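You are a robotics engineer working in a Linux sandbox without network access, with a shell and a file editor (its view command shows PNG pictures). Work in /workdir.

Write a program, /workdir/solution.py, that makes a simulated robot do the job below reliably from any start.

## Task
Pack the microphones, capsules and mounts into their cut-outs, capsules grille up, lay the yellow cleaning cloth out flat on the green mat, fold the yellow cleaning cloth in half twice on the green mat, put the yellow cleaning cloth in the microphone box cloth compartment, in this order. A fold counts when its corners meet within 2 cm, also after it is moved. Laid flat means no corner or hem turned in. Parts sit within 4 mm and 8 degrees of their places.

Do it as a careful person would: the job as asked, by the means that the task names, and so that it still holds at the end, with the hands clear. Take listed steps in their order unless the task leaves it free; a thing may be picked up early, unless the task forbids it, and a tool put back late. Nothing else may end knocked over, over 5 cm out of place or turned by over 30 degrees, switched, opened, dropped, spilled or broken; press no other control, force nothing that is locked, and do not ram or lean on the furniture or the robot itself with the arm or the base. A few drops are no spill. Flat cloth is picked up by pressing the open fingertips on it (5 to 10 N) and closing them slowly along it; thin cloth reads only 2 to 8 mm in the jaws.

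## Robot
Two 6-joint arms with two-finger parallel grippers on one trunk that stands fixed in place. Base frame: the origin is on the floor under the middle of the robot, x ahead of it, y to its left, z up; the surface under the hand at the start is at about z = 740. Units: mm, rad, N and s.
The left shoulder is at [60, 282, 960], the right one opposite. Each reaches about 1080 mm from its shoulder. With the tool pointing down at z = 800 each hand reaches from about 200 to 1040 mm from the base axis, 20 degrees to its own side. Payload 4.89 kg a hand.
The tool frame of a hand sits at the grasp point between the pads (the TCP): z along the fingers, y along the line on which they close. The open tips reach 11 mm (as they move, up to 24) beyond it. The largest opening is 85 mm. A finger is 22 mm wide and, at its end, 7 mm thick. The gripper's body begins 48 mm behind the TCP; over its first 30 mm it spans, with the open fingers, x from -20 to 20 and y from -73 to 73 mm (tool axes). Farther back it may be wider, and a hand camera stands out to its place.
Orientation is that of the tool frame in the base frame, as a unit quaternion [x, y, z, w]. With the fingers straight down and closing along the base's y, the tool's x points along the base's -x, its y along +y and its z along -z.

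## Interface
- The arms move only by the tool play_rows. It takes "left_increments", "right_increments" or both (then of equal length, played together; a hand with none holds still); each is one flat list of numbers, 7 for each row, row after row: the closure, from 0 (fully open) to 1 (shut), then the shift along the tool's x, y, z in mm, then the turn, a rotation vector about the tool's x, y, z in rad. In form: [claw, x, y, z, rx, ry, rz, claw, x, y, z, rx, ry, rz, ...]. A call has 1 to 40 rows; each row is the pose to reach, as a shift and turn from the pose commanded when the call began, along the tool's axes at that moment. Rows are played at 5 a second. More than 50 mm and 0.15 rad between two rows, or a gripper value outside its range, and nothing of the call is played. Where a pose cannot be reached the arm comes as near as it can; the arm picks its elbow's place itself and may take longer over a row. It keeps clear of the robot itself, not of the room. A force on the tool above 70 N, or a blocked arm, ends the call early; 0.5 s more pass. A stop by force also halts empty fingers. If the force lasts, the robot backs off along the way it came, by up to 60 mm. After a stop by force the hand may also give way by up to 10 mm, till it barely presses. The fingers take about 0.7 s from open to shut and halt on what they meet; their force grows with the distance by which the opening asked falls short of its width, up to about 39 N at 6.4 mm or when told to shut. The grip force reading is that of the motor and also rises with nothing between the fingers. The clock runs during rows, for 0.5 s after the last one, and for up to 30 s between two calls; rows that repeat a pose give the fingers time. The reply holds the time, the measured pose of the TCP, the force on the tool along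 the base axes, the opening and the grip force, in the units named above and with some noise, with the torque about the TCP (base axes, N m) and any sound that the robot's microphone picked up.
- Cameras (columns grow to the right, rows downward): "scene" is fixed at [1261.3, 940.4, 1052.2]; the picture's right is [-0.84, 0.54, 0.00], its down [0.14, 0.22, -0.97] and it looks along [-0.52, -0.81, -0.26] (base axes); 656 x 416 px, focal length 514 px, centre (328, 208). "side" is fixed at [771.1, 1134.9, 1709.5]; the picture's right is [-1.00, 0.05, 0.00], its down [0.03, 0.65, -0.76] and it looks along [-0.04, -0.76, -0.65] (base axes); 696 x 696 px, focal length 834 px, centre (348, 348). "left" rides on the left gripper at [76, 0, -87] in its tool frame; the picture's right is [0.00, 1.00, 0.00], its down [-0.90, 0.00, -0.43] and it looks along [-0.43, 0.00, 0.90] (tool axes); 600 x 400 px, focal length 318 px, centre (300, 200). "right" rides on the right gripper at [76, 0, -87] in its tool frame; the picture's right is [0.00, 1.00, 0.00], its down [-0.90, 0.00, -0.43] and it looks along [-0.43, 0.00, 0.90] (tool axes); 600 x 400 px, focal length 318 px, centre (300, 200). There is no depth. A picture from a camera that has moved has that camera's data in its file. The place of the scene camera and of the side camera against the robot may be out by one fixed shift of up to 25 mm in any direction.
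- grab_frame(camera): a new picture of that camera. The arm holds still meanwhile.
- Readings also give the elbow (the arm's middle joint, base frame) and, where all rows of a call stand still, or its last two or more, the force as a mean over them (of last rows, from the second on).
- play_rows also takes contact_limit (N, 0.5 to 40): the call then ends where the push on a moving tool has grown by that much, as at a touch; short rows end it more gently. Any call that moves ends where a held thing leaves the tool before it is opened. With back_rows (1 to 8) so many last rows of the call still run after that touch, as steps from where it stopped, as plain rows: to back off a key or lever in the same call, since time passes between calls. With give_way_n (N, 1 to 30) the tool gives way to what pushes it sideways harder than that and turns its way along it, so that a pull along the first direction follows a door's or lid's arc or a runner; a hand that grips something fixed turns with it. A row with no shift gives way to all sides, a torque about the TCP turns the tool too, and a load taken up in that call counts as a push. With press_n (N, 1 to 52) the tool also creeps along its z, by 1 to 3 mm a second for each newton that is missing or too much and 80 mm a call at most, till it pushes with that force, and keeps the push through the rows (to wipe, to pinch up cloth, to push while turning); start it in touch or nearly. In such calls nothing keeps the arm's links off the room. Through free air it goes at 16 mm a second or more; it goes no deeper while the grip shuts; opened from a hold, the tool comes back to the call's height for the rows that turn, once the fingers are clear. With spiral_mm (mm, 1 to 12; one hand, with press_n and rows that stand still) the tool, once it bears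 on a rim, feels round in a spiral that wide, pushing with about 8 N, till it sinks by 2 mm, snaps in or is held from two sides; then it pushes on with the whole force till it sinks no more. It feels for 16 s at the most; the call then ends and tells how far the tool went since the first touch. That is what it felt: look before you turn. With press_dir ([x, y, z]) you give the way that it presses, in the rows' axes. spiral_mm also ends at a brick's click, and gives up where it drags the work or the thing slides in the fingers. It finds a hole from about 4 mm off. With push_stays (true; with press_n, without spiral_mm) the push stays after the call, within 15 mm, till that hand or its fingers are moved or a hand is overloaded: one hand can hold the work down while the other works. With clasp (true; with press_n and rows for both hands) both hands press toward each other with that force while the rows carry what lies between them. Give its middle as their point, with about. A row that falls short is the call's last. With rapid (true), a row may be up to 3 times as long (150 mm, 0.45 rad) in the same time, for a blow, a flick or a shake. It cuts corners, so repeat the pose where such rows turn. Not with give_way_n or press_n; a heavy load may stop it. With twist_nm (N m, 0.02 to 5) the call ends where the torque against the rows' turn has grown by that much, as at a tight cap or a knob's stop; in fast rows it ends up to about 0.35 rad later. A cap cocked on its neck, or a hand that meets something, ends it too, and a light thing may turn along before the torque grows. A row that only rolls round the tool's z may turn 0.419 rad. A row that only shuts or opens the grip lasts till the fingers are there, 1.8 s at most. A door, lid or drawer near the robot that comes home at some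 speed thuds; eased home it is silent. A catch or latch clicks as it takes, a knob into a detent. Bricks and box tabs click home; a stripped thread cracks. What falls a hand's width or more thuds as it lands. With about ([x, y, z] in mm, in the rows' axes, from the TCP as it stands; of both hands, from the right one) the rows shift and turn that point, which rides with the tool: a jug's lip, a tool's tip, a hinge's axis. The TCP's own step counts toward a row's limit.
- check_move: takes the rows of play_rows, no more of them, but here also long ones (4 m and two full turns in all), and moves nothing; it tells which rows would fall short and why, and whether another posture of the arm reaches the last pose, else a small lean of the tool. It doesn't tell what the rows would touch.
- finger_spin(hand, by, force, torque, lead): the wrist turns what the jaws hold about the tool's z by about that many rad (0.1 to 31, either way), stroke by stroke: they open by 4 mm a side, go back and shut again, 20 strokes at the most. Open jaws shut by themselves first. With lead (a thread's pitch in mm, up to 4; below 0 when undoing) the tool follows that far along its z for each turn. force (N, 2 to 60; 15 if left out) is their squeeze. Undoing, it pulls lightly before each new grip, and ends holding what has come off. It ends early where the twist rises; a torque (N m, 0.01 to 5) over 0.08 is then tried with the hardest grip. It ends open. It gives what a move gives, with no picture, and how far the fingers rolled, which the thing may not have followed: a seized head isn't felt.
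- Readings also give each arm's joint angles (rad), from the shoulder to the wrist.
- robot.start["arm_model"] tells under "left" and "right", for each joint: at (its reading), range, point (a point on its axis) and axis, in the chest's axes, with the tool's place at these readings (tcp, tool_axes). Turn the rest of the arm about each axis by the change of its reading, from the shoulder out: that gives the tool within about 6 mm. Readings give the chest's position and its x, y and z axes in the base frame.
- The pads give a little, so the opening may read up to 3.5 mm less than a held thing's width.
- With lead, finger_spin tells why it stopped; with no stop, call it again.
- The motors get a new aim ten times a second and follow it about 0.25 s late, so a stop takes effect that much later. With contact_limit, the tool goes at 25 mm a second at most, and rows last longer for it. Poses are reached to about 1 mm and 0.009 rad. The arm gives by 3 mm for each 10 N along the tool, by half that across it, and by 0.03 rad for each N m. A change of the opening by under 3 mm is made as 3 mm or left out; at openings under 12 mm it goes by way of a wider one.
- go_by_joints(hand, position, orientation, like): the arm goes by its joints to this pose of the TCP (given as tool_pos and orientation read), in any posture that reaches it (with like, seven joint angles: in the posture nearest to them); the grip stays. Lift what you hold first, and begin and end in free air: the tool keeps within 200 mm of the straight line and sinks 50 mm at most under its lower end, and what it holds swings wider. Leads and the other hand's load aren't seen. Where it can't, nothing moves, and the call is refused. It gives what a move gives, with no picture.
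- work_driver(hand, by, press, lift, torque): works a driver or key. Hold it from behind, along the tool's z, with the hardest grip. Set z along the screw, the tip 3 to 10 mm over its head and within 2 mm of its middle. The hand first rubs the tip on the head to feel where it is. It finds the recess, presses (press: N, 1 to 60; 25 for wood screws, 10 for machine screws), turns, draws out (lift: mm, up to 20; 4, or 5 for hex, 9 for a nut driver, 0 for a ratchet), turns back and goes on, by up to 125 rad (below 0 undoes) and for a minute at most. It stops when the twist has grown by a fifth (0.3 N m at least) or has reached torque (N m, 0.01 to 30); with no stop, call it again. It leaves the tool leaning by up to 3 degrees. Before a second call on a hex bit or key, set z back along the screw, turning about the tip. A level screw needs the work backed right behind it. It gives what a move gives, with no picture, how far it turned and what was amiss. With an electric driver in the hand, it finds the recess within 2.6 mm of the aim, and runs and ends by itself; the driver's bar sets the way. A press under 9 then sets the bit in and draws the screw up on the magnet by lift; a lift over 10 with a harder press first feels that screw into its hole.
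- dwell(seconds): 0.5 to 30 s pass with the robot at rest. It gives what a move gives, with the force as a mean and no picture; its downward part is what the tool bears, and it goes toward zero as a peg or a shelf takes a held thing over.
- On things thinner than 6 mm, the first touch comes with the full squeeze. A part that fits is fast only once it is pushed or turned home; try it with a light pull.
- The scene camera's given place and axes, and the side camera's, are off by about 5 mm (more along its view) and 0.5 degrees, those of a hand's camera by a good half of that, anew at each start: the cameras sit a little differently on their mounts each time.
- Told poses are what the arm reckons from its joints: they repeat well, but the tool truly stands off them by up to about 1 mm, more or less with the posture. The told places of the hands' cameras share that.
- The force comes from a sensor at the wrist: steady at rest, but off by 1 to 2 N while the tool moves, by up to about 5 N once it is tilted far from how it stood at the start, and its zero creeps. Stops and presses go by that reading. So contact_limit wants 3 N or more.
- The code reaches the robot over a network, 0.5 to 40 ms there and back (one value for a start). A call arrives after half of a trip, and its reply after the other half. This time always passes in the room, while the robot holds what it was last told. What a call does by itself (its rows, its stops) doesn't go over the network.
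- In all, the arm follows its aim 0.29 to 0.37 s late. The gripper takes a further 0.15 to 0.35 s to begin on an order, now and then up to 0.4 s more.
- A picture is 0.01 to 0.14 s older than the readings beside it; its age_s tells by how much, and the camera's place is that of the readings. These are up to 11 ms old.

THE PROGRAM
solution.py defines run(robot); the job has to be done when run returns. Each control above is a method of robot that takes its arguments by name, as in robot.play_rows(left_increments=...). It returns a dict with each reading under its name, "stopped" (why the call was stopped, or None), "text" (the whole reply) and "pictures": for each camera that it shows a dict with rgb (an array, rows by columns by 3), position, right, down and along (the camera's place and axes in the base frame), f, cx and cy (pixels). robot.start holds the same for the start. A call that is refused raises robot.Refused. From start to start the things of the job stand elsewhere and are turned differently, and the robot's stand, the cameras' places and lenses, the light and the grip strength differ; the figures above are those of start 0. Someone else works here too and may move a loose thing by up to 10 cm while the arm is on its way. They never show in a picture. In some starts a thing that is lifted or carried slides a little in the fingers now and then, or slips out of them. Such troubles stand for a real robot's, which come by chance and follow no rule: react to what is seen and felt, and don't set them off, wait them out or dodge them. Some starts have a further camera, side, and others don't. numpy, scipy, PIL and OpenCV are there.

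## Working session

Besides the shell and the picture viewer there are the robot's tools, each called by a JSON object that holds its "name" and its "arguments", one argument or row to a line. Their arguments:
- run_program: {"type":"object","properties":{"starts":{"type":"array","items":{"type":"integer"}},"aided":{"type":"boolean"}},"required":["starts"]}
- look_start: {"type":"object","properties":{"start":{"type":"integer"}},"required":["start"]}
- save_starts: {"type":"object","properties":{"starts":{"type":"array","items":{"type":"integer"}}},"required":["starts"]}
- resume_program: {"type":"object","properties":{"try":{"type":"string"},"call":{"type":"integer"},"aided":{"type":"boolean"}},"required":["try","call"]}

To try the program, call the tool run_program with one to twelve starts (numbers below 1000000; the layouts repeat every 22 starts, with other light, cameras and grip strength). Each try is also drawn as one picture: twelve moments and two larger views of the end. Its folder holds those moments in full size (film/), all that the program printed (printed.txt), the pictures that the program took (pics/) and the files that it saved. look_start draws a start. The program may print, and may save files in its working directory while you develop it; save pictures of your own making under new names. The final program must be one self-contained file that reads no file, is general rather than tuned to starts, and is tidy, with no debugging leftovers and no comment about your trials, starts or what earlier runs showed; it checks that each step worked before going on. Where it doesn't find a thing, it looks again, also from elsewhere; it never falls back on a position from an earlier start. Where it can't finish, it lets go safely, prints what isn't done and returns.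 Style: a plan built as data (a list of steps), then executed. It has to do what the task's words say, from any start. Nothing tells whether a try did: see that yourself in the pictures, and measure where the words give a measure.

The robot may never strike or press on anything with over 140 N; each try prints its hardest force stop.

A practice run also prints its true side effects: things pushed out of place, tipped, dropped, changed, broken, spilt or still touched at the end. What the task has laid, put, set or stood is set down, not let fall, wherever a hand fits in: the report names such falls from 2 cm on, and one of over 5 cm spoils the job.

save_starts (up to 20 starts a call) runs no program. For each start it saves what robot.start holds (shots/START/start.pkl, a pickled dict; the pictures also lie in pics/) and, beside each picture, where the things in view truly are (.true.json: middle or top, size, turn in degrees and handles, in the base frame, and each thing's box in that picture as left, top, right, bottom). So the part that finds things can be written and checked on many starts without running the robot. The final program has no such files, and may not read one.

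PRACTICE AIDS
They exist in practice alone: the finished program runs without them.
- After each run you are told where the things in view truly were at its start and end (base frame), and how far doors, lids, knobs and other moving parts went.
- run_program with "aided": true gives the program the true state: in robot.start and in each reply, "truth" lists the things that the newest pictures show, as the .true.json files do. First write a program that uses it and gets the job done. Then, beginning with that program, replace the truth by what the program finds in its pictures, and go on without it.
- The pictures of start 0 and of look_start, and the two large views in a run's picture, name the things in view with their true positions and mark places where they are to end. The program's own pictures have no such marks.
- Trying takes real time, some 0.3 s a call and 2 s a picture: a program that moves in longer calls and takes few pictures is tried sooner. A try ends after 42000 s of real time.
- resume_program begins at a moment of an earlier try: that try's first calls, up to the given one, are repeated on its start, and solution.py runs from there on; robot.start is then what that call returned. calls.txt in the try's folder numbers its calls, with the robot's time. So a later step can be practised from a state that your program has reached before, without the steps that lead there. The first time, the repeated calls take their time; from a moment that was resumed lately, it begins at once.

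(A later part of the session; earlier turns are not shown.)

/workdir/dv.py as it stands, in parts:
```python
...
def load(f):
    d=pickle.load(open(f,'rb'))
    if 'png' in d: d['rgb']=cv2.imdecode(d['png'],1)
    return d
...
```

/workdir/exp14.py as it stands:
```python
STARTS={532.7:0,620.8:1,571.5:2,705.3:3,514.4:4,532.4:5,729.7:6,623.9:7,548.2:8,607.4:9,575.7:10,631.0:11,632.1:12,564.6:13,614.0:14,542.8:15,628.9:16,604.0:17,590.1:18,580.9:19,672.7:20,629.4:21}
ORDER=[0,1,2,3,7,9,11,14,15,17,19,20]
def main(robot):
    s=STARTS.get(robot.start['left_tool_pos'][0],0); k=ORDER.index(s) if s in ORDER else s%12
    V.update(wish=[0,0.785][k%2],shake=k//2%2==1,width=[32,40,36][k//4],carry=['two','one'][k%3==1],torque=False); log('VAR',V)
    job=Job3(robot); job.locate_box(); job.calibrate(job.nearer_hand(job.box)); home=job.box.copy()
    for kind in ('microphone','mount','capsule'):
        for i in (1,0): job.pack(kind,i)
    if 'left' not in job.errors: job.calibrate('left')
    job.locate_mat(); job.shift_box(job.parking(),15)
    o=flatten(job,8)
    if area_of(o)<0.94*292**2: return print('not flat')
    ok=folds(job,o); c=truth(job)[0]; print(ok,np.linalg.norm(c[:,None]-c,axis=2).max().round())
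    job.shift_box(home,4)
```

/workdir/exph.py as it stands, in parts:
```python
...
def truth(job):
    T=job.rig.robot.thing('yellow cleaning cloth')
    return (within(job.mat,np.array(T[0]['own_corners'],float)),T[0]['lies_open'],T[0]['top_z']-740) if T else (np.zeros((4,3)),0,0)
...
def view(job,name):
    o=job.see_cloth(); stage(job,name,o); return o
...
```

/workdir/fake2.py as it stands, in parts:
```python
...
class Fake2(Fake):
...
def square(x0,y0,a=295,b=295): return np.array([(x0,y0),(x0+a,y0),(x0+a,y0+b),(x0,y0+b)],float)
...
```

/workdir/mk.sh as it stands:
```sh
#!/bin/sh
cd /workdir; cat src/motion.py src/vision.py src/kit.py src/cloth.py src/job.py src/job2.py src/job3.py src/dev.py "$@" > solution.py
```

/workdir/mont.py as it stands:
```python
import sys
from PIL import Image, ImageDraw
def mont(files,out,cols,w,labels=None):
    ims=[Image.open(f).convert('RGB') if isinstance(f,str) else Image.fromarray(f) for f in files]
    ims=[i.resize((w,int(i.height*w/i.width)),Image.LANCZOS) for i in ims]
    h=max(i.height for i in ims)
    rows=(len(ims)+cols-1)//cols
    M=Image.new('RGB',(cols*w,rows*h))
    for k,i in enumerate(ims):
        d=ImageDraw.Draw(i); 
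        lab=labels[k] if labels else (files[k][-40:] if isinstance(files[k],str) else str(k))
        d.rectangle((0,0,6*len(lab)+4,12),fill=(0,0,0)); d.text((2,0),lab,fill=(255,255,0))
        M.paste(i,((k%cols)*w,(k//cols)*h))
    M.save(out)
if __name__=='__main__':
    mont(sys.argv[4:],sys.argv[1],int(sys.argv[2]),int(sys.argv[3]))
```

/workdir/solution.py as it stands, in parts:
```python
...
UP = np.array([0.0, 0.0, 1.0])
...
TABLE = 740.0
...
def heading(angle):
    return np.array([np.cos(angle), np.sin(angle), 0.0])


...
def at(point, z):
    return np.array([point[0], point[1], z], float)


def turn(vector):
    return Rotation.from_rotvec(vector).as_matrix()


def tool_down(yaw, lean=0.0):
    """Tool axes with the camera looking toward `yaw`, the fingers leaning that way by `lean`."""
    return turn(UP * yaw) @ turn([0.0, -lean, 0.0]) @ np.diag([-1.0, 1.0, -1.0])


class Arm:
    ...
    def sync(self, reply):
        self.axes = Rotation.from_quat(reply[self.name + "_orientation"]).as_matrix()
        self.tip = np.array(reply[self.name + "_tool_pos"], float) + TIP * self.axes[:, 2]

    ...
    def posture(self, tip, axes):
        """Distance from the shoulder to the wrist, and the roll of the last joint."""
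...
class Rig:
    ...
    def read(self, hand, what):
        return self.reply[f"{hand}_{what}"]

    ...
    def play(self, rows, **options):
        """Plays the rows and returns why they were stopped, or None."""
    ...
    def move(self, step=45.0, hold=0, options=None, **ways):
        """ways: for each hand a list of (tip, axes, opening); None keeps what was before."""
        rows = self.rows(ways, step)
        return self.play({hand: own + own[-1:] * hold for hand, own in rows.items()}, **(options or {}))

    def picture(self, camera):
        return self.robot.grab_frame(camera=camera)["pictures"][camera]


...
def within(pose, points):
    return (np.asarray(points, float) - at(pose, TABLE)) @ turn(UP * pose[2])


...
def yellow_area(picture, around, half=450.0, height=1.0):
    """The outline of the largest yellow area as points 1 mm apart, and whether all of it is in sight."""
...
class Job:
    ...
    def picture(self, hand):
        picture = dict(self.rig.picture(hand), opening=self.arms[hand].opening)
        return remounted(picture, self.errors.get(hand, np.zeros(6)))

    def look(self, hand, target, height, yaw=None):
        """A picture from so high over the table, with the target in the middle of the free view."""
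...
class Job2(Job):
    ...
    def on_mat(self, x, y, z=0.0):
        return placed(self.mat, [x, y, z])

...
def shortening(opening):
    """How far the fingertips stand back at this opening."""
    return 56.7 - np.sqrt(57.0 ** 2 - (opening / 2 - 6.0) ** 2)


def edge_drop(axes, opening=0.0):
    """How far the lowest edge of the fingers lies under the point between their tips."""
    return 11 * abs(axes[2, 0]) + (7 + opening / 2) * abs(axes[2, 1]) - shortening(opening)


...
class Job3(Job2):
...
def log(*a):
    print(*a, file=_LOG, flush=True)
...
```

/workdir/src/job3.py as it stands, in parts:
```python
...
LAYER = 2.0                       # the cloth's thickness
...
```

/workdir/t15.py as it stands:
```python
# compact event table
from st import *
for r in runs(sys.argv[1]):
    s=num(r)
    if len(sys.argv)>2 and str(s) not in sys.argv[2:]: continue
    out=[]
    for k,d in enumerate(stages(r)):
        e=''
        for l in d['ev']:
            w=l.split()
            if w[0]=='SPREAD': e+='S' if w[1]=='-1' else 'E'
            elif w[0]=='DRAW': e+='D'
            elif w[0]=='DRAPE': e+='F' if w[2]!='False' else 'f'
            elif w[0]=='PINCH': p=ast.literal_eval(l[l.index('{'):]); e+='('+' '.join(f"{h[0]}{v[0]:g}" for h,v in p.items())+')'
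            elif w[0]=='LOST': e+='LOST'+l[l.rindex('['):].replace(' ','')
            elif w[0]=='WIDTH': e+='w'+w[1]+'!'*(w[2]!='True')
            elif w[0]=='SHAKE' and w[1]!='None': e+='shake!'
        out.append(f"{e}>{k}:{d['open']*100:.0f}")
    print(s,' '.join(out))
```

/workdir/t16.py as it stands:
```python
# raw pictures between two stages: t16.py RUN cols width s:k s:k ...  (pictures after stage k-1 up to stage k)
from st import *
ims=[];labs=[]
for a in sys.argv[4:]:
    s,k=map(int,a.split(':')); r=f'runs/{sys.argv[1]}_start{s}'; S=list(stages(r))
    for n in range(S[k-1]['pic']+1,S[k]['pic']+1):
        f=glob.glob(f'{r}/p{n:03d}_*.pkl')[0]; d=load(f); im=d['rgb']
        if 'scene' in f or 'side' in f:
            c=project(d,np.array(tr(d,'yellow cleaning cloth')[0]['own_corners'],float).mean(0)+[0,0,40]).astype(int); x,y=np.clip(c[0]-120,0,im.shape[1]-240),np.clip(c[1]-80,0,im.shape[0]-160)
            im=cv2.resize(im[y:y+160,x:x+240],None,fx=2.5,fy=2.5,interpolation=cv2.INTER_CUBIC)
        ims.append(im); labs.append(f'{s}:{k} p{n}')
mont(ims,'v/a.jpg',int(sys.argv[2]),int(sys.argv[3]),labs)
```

View /workdir/v/a.jpg

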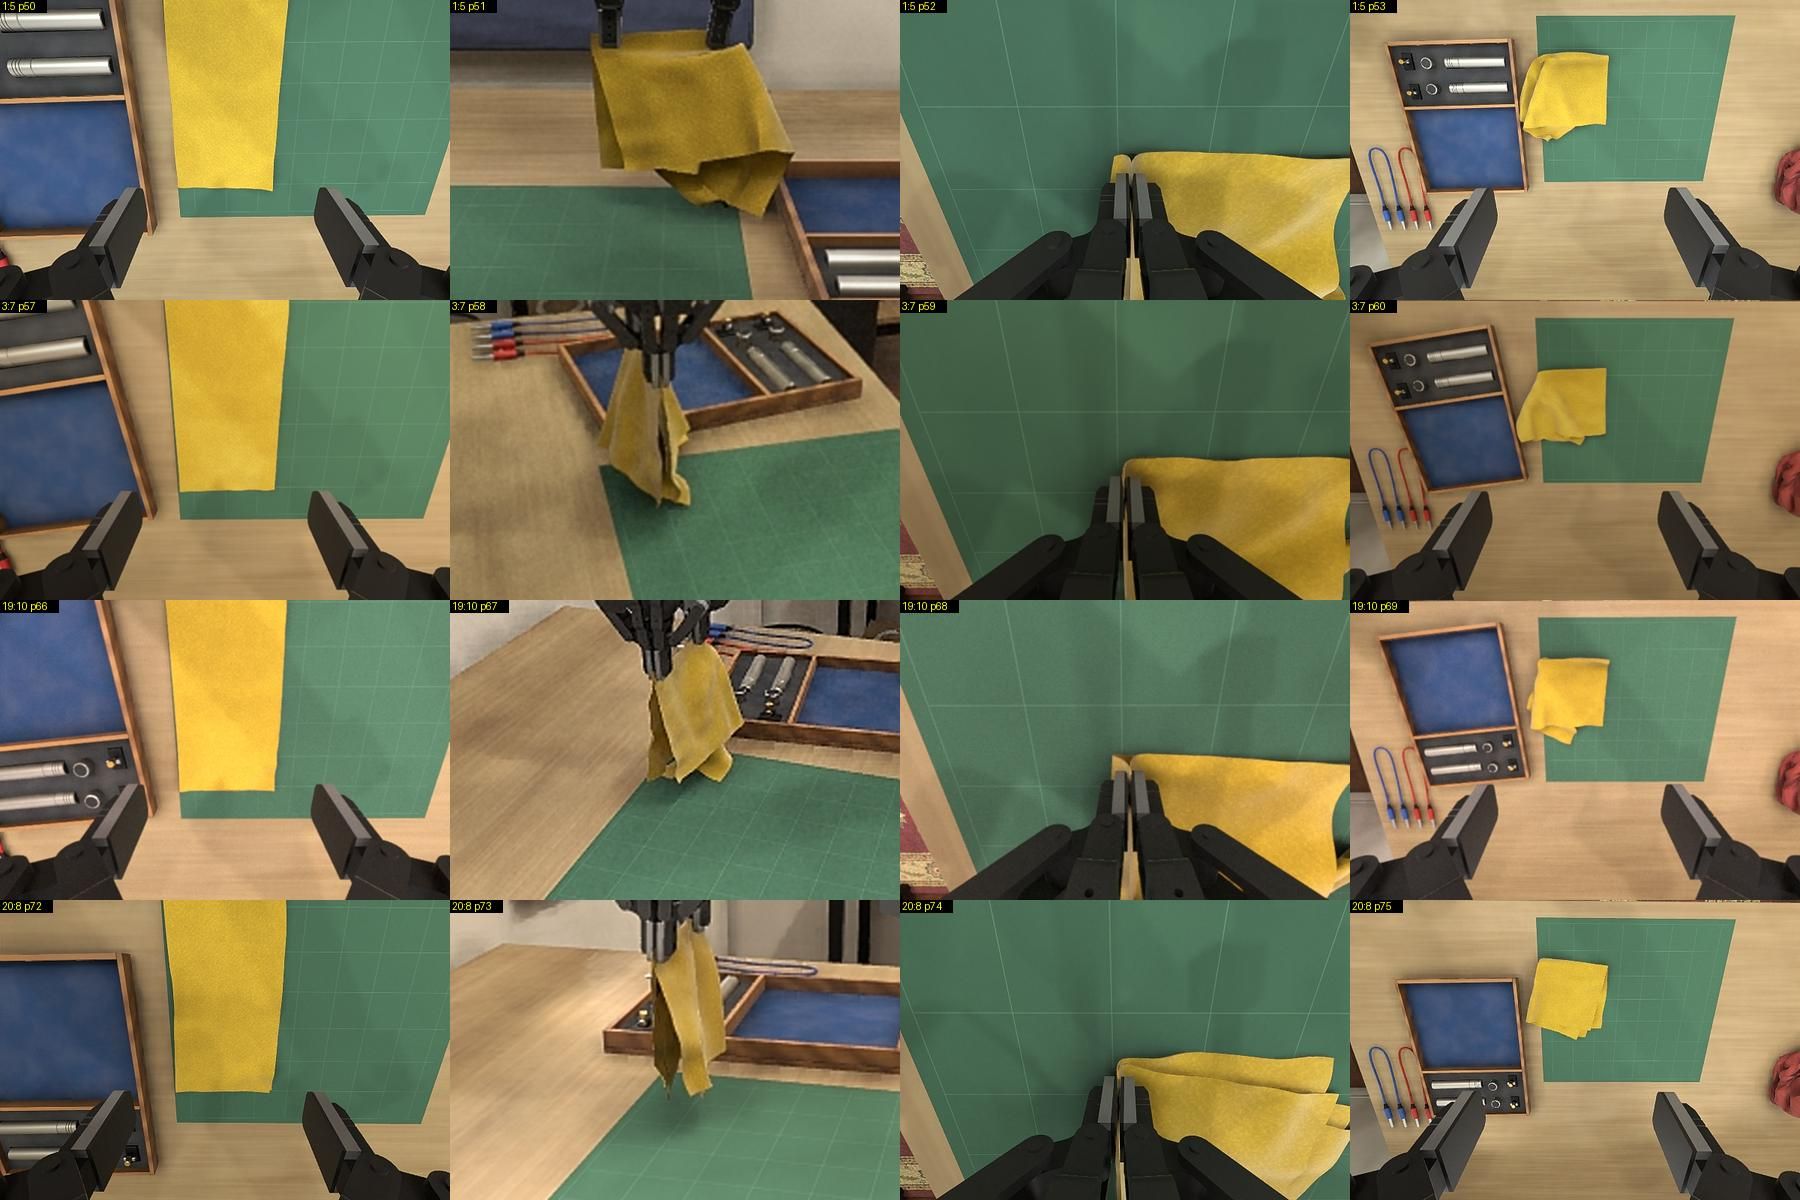

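```bash
cd /workdir; grep -hE "PINCH . [24]" runs/01[4-7]*/log.txt; grep -B5 -E "PINCH . 2" runs/015*/log.txt | cut -c1-150; echo; grep -B4 "PINCH 0 2" runs/018_start20/log.txt | cut -c1-190;  grep -B4 "PINCH 0 4" runs/018_start19/log.txt | cut -c1-190; echo; grep -h "stopped\|fell" runs/018_start{0,2,9,14}/log.txt | grep "^  #" | grep -v "push on" | grep -vi "touch\|contact" | sed 's/F\[[^]]*\]//g; s/the commanded.*//' | cut -c1-250; grep -B1 -A3 "SHAKE" runs/018_start2/log.txt | grep -v pic | sed 's/F\[[^]]*\]//g' | cut -c1-140 | sed -n '13,17p;24,30p'
```

```text
PINCH 0 2 {'left': (2.8, 38.8, 18), 'right': (2.0, 38.6, 0)}
PINCH 0 4 {'left': (0.0, 27.3, 18), 'right': (3.2, 13.3, 0)}
PINCH 1 4 {'left': (2.0, 38.5, 18)}

DRAPE 75 -1
  #280 t=557.4 n=18 l [781.7, 178.7, 767.5] F[-0.8, 0.1, 0.2] o44.0 g0.1 r [704.3, 100.0, 768.4] F[-0.1, -0.2, 0.4] o43.6 g0.2
  #281 t=566.8 n=12 l [782.9, 178.5, 766.0] F[-0.5, -0.8, 6.8] o2.0 g42.5 r [706.1, 101.1, 766.9] F[0.5, 0.5, 7.2] o4.0 g4.7
  #282 t=568.5 n=3 l [782.0, 179.1, 773.4] F[-0.9, -0.4, -0.7] o2.0 g42.8 r [705.2, 99.9, 774.5] F[-0.2, -0.1, 0.0] o2.4 g43.2
PINCH 0 2 {'left': (2.0, 42.8, 0), 'right': (2.4, 43.2, 9)}
DRAPE 20 6
  #283 t=649.8 n=11 l [701.8, 309.5, 770.9] F[-0.7, 0.2, -0.3] o43.7 g0.2
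  #284 t=653.8 n=12 l [717.8, 293.9, 765.8] F[-2.3, -0.3, 8.8] o8.9 g26.6
  #285 t=655.1 n=3 l [717.3, 293.9, 773.3] F[-0.4, 0.1, -0.5] o8.4 g25.3
PINCH 0 4 {'left': (8.4, 25.3, 0)}

  #55 t=86.4 n=13 l [508.1, -72.7, 797.5]  o12.0 g38.9 stopped in row 7 (left hand): the force on the tool changed by as much as was asked; 
  #57 t=89.2 n=11 l [508.2, -73.1, 797.4]  o12.0 g39.1 stopped in row 6 (left hand): the force on the tool changed by as much as was asked; 
  #59 t=92.1 n=11 l [507.1, -74.3, 797.1]  o12.0 g38.7 stopped in row 6 (left hand): the force on the tool changed by as much as was asked; 
  #61 t=95.0 n=11 l [508.6, -74.3, 797.2]  o12.0 g39.0 stopped in row 6 (left hand): the force on the tool changed by as much as was asked; 
  #63 t=97.8 n=11 l [507.4, -72.1, 797.2]  o12.0 g38.6 stopped in row 5 (left hand): the force on the tool changed by as much as was asked; 
  #65 t=100.4 n=11 l [509.4, -73.6, 797.6]  o12.0 g39.0 stopped in row 5 (left hand): the force on the tool changed by as much as was asked; 
  #67 t=103.4 n=12 l [506.7, -74.3, 797.3]  o12.0 g38.8 stopped in row 6 (left hand): the force on the tool changed by as much as was asked; 
  #69 t=106.2 n=11 l [508.2, -71.9, 797.4]  o12.0 g38.7 stopped in row 6 (left hand): the force on the tool changed by as much as was asked; 
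  #71 t=109.0 n=11 l [507.8, -75.4, 797.3]  o12.0 g38.7 stopped in row 5 (left hand): the force on the tool changed by as much as was asked; 
  #73 t=111.9 n=11 l [509.3, -71.7, 797.5]  o12.0 g38.6 stopped in row 6 (left hand): the force on the tool changed by as much as was asked; 
  #75 t=114.8 n=12 l [506.2, -74.3, 797.4]  o12.0 g38.9 stopped in row 6 (left hand): the force on the tool changed by as much as was asked; 
  #77 t=117.6 n=11 l [509.3, -75.3, 797.2]  o12.0 g39.1 stopped in row 5 (left hand): the force on the tool changed by as much as was asked; 
  #79 t=120.5 n=11 l [506.2, -72.4, 797.5]  o12.0 g38.7 stopped in row 6 (left hand): the force on the tool changed by as much as was asked; 
  #187 t=327.1 n=16 l [939.1, 293.2, 1087.1]  o1.5 g39.1 stopped in row 14 (left hand): the force on the tool changed by as much as was asked; 
  #199 t=358.7 n=15 l [824.9, 401.1, 1084.7]  o2.0 g6.6 stopped in row 12 (left hand): the force on the tool changed by as much as was asked; 
  #211 t=395.6 n=16 l [933.4, 287.1, 1085.5]  o2.0 g39.0 stopped in row 14 (left hand): the force on the tool changed by as much as was asked; 
  #223 t=427.6 n=15 l [826.3, 401.9, 1085.1]  o0.8 g38.7 stopped in row 13 (left hand): the force on the tool changed by as much as was asked; 
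  #234 t=459.9 n=13 l [861.2, 257.5, 1050.7]  o0.0 g31.8 r [776.5, 119.4, 1051.4]  o2.0 g38.7 stopped in row 11 (left hand): the held thing left the tool; 
  #258 t=523.4 n=13 l [866.3, 242.3, 1057.5]  o2.0 g39.4 r [767.5, 125.7, 1057.0]  o0.8 g0.0 stopped in row 11 (right hand): the held thing left the tool; 
  #55 t=111.3 n=12 l [586.1, 93.4, 798.2]  o12.0 g21.4 stopped in row 7 (left hand): the force on the tool changed by as much as was asked; 
  #57 t=114.3 n=12 l [585.3, 94.7, 797.9]  o12.0 g20.9 stopped in row 6 (left hand): the force on the tool changed by as much as was asked; 
  #148 t=307.9 n=32 l [949.4, 368.4, 1096.5]  o2.0 g3.6 stopped in row 32 (left hand): the force on the tool changed by as much as was asked; 
  #166 t=353.8 n=15 l [814.3, 456.5, 1082.6]  o2.0 g20.5 stopped in row 11 (left hand): the force on the tool changed by as much as was asked; 
  #180 t=395.1 n=16 l [942.0, 369.3, 1086.2]  o0.8 g20.5 stopped in row 16 (left hand): the force on the tool changed by as much as was asked; 
  #194 t=432.1 n=15 l [833.2, 479.5, 1086.6]  o2.0 g20.6 stopped in row 13 (right hand): the held thing left the tool; 
  #215 t=493.0 n=3 l [908.3, 345.9, 772.2]  o0.0 g17.6 r [738.5, 233.4, 773.4]  o2.0 g20.9 stopped in row 3 (left hand): the held thing left the tool; 
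  #222 t=508.4 n=19 l [808.5, 458.7, 1081.0]  o1.6 g15.2 stopped in row 13 (left hand): the force on the tool changed by as much as was asked; 
  #70 t=123.5 n=13 l [649.6, -3.9, 797.3]  o12.0 g36.0 stopped in row 8 (left hand): the force on the tool changed by as much as was asked; 
  #87 t=153.1 n=12 l [589.8, 34.0, 795.5]  o20.7 g35.3 stopped in row 6 (left hand): the force on the tool changed by as much as was asked; 
  #104 t=182.7 n=13 l [639.6, 39.6, 795.2]  o20.7 g35.9 stopped in row 7 (left hand): the force on the tool changed by as much as was asked; 
  #106 t=185.7 n=12 l [638.3, 39.5, 795.0]  o20.7 g36.2 stopped in row 6 (left hand): the force on the tool changed by as much as was asked; 
  #108 t=188.8 n=11 l [639.6, 39.2, 795.2]  o20.7 g36.2 stopped in row 6 (left hand): the force on the tool changed by as much as was asked; 
  #110 t=191.9 n=12 l [639.6, 40.7, 795.2]  o20.7 g36.3 stopped in row 6 (left hand): the force on the tool changed by as much as was asked; 
  #112 t=194.8 n=12 l [639.1, 38.7, 794.9]  o20.7 g36.4 stopped in row 6 (left hand): the force on the tool changed by as much as was asked; 
  #168 t=329.2 n=22 l [907.7, 367.4, 1112.8]  o2.1 g35.5 stopped in row 14 (left hand): the force on the tool changed by as much as was asked; 
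  #180 t=363.9 n=32 l [753.5, 380.4, 1092.6]  o2.1 g8.8 stopped in row 4 (left hand): the force on the tool changed by as much as was asked; 
  #200 t=429.5 n=16 l [895.3, 355.2, 1114.3]  o2.1 g34.4 stopped in row 4 (left hand): the force on the tool changed by as much as was asked; 
  #212 t=467.5 n=32 l [863.1, 319.8, 1095.7]  o2.3 g35.8 stopped in row 13 (left hand): the force on the tool changed by as much as was asked; 
  #224 t=504.6 n=27 l [901.8, 364.5, 1103.0]  o3.7 g8.1 stopped in row 19 (left hand): the force on the tool changed by as much as was asked; 
  #59 t=97.6 n=12 l [636.1, 245.2, 797.4]  o12.1 g37.8 stopped in row 7 (left hand): the force on the tool changed by as much as was asked; 
  #61 t=100.6 n=12 l [636.1, 245.5, 797.5]  o12.1 g37.5 stopped in row 6 (left hand): the force on the tool changed by as much as was asked; 
  #63 t=103.8 n=12 l [636.7, 246.5, 797.4]  o12.1 g37.5 stopped in row 7 (left hand): the force on the tool changed by as much as was asked; 
  #65 t=106.8 n=11 l [636.3, 245.3, 797.4]  o12.1 g37.7 stopped in row 6 (left hand): the force on the tool changed by as much as was asked; 
  #154 t=288.1 n=32 l [858.0, 247.6, 1095.9]  o1.9 g21.6 stopped in row 12 (left hand): the force on the tool changed by as much as was asked; 
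  #167 t=322.9 n=1 r [802.6, 120.1, 889.8]  o35.3 g0.0 stopped in row 1 (right hand): the force on the tool passed its limit at 80 N (the readings are from after the stop) (hand on the other arm); the comm
  #179 t=356.7 n=32 l [862.2, 239.2, 1090.7]  o1.9 g6.6 stopped in row 10 (left hand): the force on the tool changed by as much as was asked; 
  #193 t=394.2 n=15 l [818.5, 393.9, 1112.9]  o1.9 g38.0 stopped in row 9 (left hand): the force on the tool changed by as much as was asked; 
  #207 t=432.8 n=27 l [877.2, 256.3, 1110.1]  o2.5 g4.0 stopped in row 7 (left hand): the force on the tool changed by as much as was asked; 
  #221 t=470.1 n=17 l [894.6, 287.9, 1114.8]  o3.1 g11.1 stopped in row 5 (left hand): the force on the tool changed by as much as was asked; 
  #235 t=507.3 n=31 l [761.6, 359.1, 1097.6]  o1.9 g37.8 stopped in row 8 (left hand): the force on the tool changed by as much as was asked; 
  #184 t=404.8 n=22 l [802.0, 505.0, 766.8]  o0.8 g20.8 r [635.5, 331.3, 769.5]  o2.0 g21.1
  #185 t=408.5 n=15 l [802.0, 533.1, 760.0]  o54.9 g1.4 r [607.0, 333.0, 761.7]  o55.2 g0.7
--
  #196 t=436.7 n=19 l [832.8, 479.7, 1086.1]  o2.0 g20.4 r [656.9, 306.9, 1089.7]  o0.4 g0.0
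SHAKE None
  #227 t=523.0 n=15 l [953.5, 326.5, 760.1]  o55.2 g1.7 r [781.7, 156.2, 762.7]  o55.2 g1.2
--
  #238 t=557.2 n=19 l [944.8, 368.1, 1085.7]  o0.4 g0.1 r [771.3, 186.0, 1087.8]  o2.0 g20.8
SHAKE None
  #240 t=562.4 n=22 l [804.2, 506.4, 767.4]  o0.4 g0.1 r [633.9, 331.3, 769.3]  o2.0 g20.7
  #241 t=566.1 n=15 l [804.0, 533.5, 758.8]  o55.2 g0.7 r [606.4, 333.7, 763.1]  o54.9 g1.1
```

```bash
cd /workdir
grep -n -A2 "fold1" runs/018_start1/log.txt | cut -c1-120; grep -B3 "fold1" runs/018_start1/log.txt | cut -c1-100; grep -E "^(calib|mat|parking)" runs/018_start1/log.txt; grep -A3 "#199 t" runs/018_start0/log.txt | sed 's/F\[[^]]*\]//g' | cut -c1-130;  grep -A4 "#148 t" runs/018_start2/log.txt | sed 's/F\[[^]]*\]//g' | cut -c1-130; python - <<'E'
from dv import *
d=load('runs/018_start1/p049_left.pkl'); print(d['call'],[ (x['name'],x.get('centre'),x.get('yaw')) for x in d['truth'] if 'box' in x['name']])
E
```

```text
246:STAGE {'name': 'fold1', 'pic': 49, 't': 342.6, 'true': [[128.0, -56.0, 15.0], [-160.0, -53.0, 8.0], [-169.0, -56.0, 
247-  #175 t=345.1 n=8 l [768.0, 249.7, 976.1] F[-0.2, -0.1, 0.0] o85.1 g0.1
248-  #176 pic p050 left [[897, 218, 755], [696, 425, 748], [688, 429, 741], [895, 219, 747]] 0.52 755.0
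  #172 t=336.7 n=12 l [584.3, 299.7, 843.9] F[-0.1, -0.2, 0.0] o16.0 g0.1 r [768.9, 115.5, 844.5] F[
  #173 t=342.6 n=26 l [731.5, 288.0, 1185.7] F[-0.4, -0.4, -0.1] o85.1 g0.0 r [399.5, -378.9, 1063.1
  #174 pic p049 left [[897, 218, 755], [696, 425, 748], [688, 429, 741], [895, 219, 747]] 0.52 755.0
STAGE {'name': 'fold1', 'pic': 49, 't': 342.6, 'true': [[128.0, -56.0, 15.0], [-160.0, -53.0, 8.0], 
calib left [725.6  57.1] 236.26 0.93 [-3.3  0.2  2.5] [-0.25, 0.2, 0.26]
mat [846.3 348.7   5.5] 0.7857142857142857
parking [  31.6 -366.4] [-116.6   10.9] -9.99999999999999 173.90019632673454
  #199 t=358.7 n=15 l [824.9, 401.1, 1084.7]  o2.0 g6.6 stopped in row 12 (left hand): the force on the tool changed by as much as
WIDTH 222 True [2.0, 0.5]
  #200 pic p048 scene [[691, 203, 1049], [833, 402, 1042], [829, 448, 813], [660, 218, 800]] 0.14 1078.0
  #201 t=365.1 n=29 l [945.2, 272.5, 767.0]  o2.0 g6.9 r [787.9, 114.8, 766.6]  o0.5 g38.9
  #148 t=307.9 n=32 l [949.4, 368.4, 1096.5]  o2.0 g3.6 stopped in row 32 (left hand): the force on the tool changed by as much as
WIDTH 234 True [2.0, 2.3]
  #149 pic p043 scene [[990, 400, 945], [947, 357, 968], [723, 230, 1027], [794, 202, 946]] 0.2 1094.0
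  #150 t=312.5 n=19 l [948.8, 368.5, 1097.1]  o2.0 g3.7 r [755.4, 217.1, 1097.8]  o2.3 g6.6
SHAKE None
174 [('microphone box', [607.0, 68.0, 754.0], -134.0), ('microphone box cloth compartment', None, -134.0)]
```

```bash
cd /workdir; cat > exp15.py <<'E'
def test(job,name,x,y,line,width=44,force=8,steps=6,slide=0,tilt=0.,lean=0.,held=False,undo=True):
    """line (mat angle) points to the outer finger; tilt lowers the outer finger; lean>0 lowers the fingers' corner on the +90deg side of the line"""
    rig=job.rig; a=job.arms['left']; L=job.mat[2]+line; out=heading(L); side=np.cross(UP,out); spot=job.on_mat(x,y)
    yaw=min((L+np.pi/2,L-np.pi/2),key=lambda w:abs(a.posture(spot,tool_down(w))[1]))
    ax=turn(side*tilt)@turn(-out*lean)@tool_down(yaw)
    P=lambda o,h=0.: (spot-slide*out*(width-o)/2+UP*(h+edge_drop(ax,o)+(0 if tilt else shortening(o)-shortening(width))),ax,o)
    rig.move(left=[(at(a.tip,max(a.tip[2],TABLE+40)),),P(width,45),P(width,14),P(width,5)])
    rig.play({'left':[P(width,5)]*6},press_n=force,push_stays=True)
    h=a.tip[2]-P(width)[0][2]; F=rig.read('left','force')[2]; T=np.array(rig.read('left','ft_torque'))
    rows=[P(o,h) for o in [width]+list(np.linspace(width,0,steps+1)[1:])+[0.]]
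    rig.play({'left':rows},**({} if held else {'press_n':force})); F2=rig.read('left','force')[2]; o1=rig.read('left','opening'); a.sync(rig.reply); low=a.tip.copy()
    rig.move(step=8,hold=1,left=[(a.tip+UP*16,None,0.)]); o2=rig.read('left','opening'); rig.picture('left'); c=truth(job)[0]
    log('TEST',name,'open',o1,o2,'h %.1f F %.1f %.1f arm %.0f %.0f'%(h,F,F2,1000*T@side/F,1000*T@out/F),c[:,:2].round().astype(int).tolist())
    rig.move(step=8,left=[(low+UP*1.5,)])
    rig.play({'left':[P(o,h+1.5) for o in [0,0,8,16,*np.arange(24,width+20,8)]]},press_n=4)
    rig.move(step=20,left=[(a.tip+UP*35,)])
def main(robot):
    job=Job3(robot); job.errors['left']=np.r_[-3.3,0.2,2.5,np.radians([-0.25,0.2,0.26])]; job.mat=np.r_[846.3,348.7,np.radians(-45)]; job.box=np.r_[607,68,np.radians(-134)]
    job.cloth=job.on_mat(-20,-120); Y=np.pi/2
    def edge(x):
        pic=job.look('left',job.on_mat(x,-80),260,job.mat[2]); o,_=yellow_area(pic,job.on_mat(x,-80),150.); p=within(job.mat,o); p=p[abs(p[:,0]-x)<11]; return p[:,1].max()
    test(job,'edge t.1',-115,edge(-115)-17,Y,slide=1,tilt=0.1)
    test(job,'edge t.25',-45,edge(-45)-17,Y,slide=1,tilt=0.25)
    test(job,'edge t0',25,edge(25)-17,Y,slide=1)
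    test(job,'margin',85,edge(85)-9,0,lean=0.15)
    for k,(n,kw) in enumerate([('slow',dict(steps=22)),('fast',dict(steps=1)),('F20',dict(force=20)),('F40',dict(force=40)),('F3',dict(force=3)),('lean',dict(lean=0.45)),('lean25',dict(lean=0.45,force=25)),('held',dict(held=True)),('w80',dict(width=80,steps=10)),('tilt',dict(tilt=0.25,slide=1)),('slide',dict(slide=1))]):
        test(job,n,[-110,-30,60][k%3],[-135,-100][k//3%2],0,**kw)
    test(job,'crease t.1',-60,-200+17,-Y,slide=1,tilt=0.1)
    test(job,'crease t0',30,-200+17,-Y,slide=1)
    view(job,'end')
E
./mk.sh exph.py exp15.py; cat > fake5.py <<'E'
from fake2 import *
f=Fake2(int(sys.argv[1])); os.makedirs('/tmp/f',exist_ok=True); os.chdir('/tmp/f'); os.environ['W']='2'
f.poly=square(-168,-200,300,150); pr=f.play_rows; f.play_rows=lambda **kw: dict(pr(**kw),stopped=None,left_force=[0,0,8])
runpy.run_path('/workdir/solution.py')['run'](f); print('ok',f.t); os.system('grep -v "^  #" log.txt | cut -c1-150| tail -6')
E
python fake5.py 1; python - <<'E'
from dv import *
out=heading(0.); side=np.cross(UP,out); ax=turn(side*0.1)@tool_down(np.pi/2); print('outer finger z',(ax[:,1]*np.sign(ax[:,1]@out))[2]); ax=turn(-out*0.15)@tool_down(np.pi/2); print('corner at +side z',(ax[:,0]*np.sign(ax[:,0]@side))[2])
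E
```

```text
TEST w80 open 2.0 2.0 h 5.0 F 8.0 8.0 arm 0 0 [[21, 220], [-30, 304], [-102, 421], [-74, 225]]
TEST tilt open 2.0 2.0 h 5.0 F 8.0 8.0 arm 0 0 [[21, 220], [-30, 304], [-102, 421], [-74, 225]]
TEST slide open 2.0 2.0 h 5.0 F 8.0 8.0 arm 0 0 [[21, 220], [-30, 304], [-102, 421], [-74, 225]]
TEST crease t.1 open 2.0 2.0 h 5.0 F 8.0 8.0 arm 0 0 [[21, 220], [-30, 304], [-102, 421], [-74, 225]]
TEST crease t0 open 2.0 2.0 h 5.0 F 8.0 8.0 arm 0 0 [[21, 220], [-30, 304], [-102, 421], [-74, 225]]
STAGE {'name': 'end', 'pic': 22, 't': 201.4, 'true': [[21.0, 220.0, 1.0], [-30.0, 304.0, 0.0], [-102.0, 421.0, 3.0], [-74.0, 225.0, 2.0]], 'open': 0.2
ok 201.40000000000003
outer finger z -0.09983341664682815
corner at +side z -0.14943813247359922
```

```bash
cd /workdir && ls && cat exp15.py && wc -l src/*.py exph.py exp14.py solution.py
```

```text
cyc.py
dv.py
exp1.py
exp10.py
exp11.py
exp12.py
exp13.py
exp14.py
exp15.py
exp2.py
exp3.py
exp4.py
exp5.py
exp6.py
exp7.py
exp8.py
exp9.py
exph.py
exphead.py
fake.py
fake2.py
fake3.py
fake4.py
fake5.py
lastpics.py
lay.py
mk.sh
mont.py
pics
reach.py
runs
shots
show.py
solution.py
src
st.py
start0
t1.py
t10.py
t11.py
t12.py
t13.py
t14.py
t15.py
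t16.py
t2.py
t3.py
t4.py
t5.py
t6.py
t7.py
t8.py
t9.py
tools_summary.py
v
def test(job,name,x,y,line,width=44,force=8,steps=6,slide=0,tilt=0.,lean=0.,held=False,undo=True):
    """line (mat angle) points to the outer finger; tilt lowers the outer finger; lean>0 lowers the fingers' corner on the +90deg side of the line"""
    rig=job.rig; a=job.arms['left']; L=job.mat[2]+line; out=heading(L); side=np.cross(UP,out); spot=job.on_mat(x,y)
    yaw=min((L+np.pi/2,L-np.pi/2),key=lambda w:abs(a.posture(spot,tool_down(w))[1]))
    ax=turn(side*tilt)@turn(-out*lean)@tool_down(yaw)
    P=lambda o,h=0.: (spot-slide*out*(width-o)/2+UP*(h+edge_drop(ax,o)+(0 if tilt else shortening(o)-shortening(width))),ax,o)
    rig.move(left=[(at(a.tip,max(a.tip[2],TABLE+40)),),P(width,45),P(width,14),P(width,5)])
    rig.play({'left':[P(width,5)]*6},press_n=force,push_stays=True)
    h=a.tip[2]-P(width)[0][2]; F=rig.read('left','force')[2]; T=np.array(rig.read('left','ft_torque'))
    rows=[P(o,h) for o in [width]+list(np.linspace(width,0,steps+1)[1:])+[0.]]
    rig.play({'left':rows},**({} if held else {'press_n':force})); F2=rig.read('left','force')[2]; o1=rig.read('left','opening'); a.sync(rig.reply); low=a.tip.copy()
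    rig.move(step=8,hold=1,left=[(a.tip+UP*16,None,0.)]); o2=rig.read('left','opening'); rig.picture('left'); c=truth(job)[0]
    log('TEST',name,'open',o1,o2,'h %.1f F %.1f %.1f arm %.0f %.0f'%(h,F,F2,1000*T@side/F,1000*T@out/F),c[:,:2].round().astype(int).tolist())
    rig.move(step=8,left=[(low+UP*1.5,)])
    rig.play({'left':[P(o,h+1.5) for o in [0,0,8,16,*np.arange(24,width+20,8)]]},press_n=4)
    rig.move(step=20,left=[(a.tip+UP*35,)])
def main(robot):
    job=Job3(robot); job.errors['left']=np.r_[-3.3,0.2,2.5,np.radians([-0.25,0.2,0.26])]; job.mat=np.r_[846.3,348.7,np.radians(-45)]; job.box=np.r_[607,68,np.radians(-134)]
    job.cloth=job.on_mat(-20,-120); Y=np.pi/2
    def edge(x):
        pic=job.look('left',job.on_mat(x,-80),260,job.mat[2]); o,_=yellow_area(pic,job.on_mat(x,-80),150.); p=within(job.mat,o); p=p[abs(p[:,0]-x)<11]; return p[:,1].max()
    test(job,'edge t.1',-115,edge(-115)-17,Y,slide=1,tilt=0.1)
    test(job,'edge t.25',-45,edge(-45)-17,Y,slide=1,tilt=0.25)
    test(job,'edge t0',25,edge(25)-17,Y,slide=1)
    test(job,'margin',85,edge(85)-9,0,lean=0.15)
    for k,(n,kw) in enumerate([('slow',dict(steps=22)),('fast',dict(steps=1)),('F20',dict(force=20)),('F40',dict(force=40)),('F3',dict(force=3)),('lean',dict(lean=0.45)),('lean25',dict(lean=0.45,force=25)),('held',dict(held=True)),('w80',dict(width=80,steps=10)),('tilt',dict(tilt=0.25,slide=1)),('slide',dict(slide=1))]):
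        test(job,n,[-110,-30,60][k%3],[-135,-100][k//3%2],0,**kw)
    test(job,'crease t.1',-60,-200+17,-Y,slide=1,tilt=0.1)
    test(job,'crease t0',30,-200+17,-Y,slide=1)
    view(job,'end')
   109 src/base.py
   127 src/cloth.py
    32 src/dev.py
   274 src/job.py
   108 src/job2.py
   375 src/job3.py
   138 src/kit.py
   210 src/motion.py
   188 src/vision.py
    46 exph.py
    14 exp14.py
  1528 solution.py
  3149 total
```

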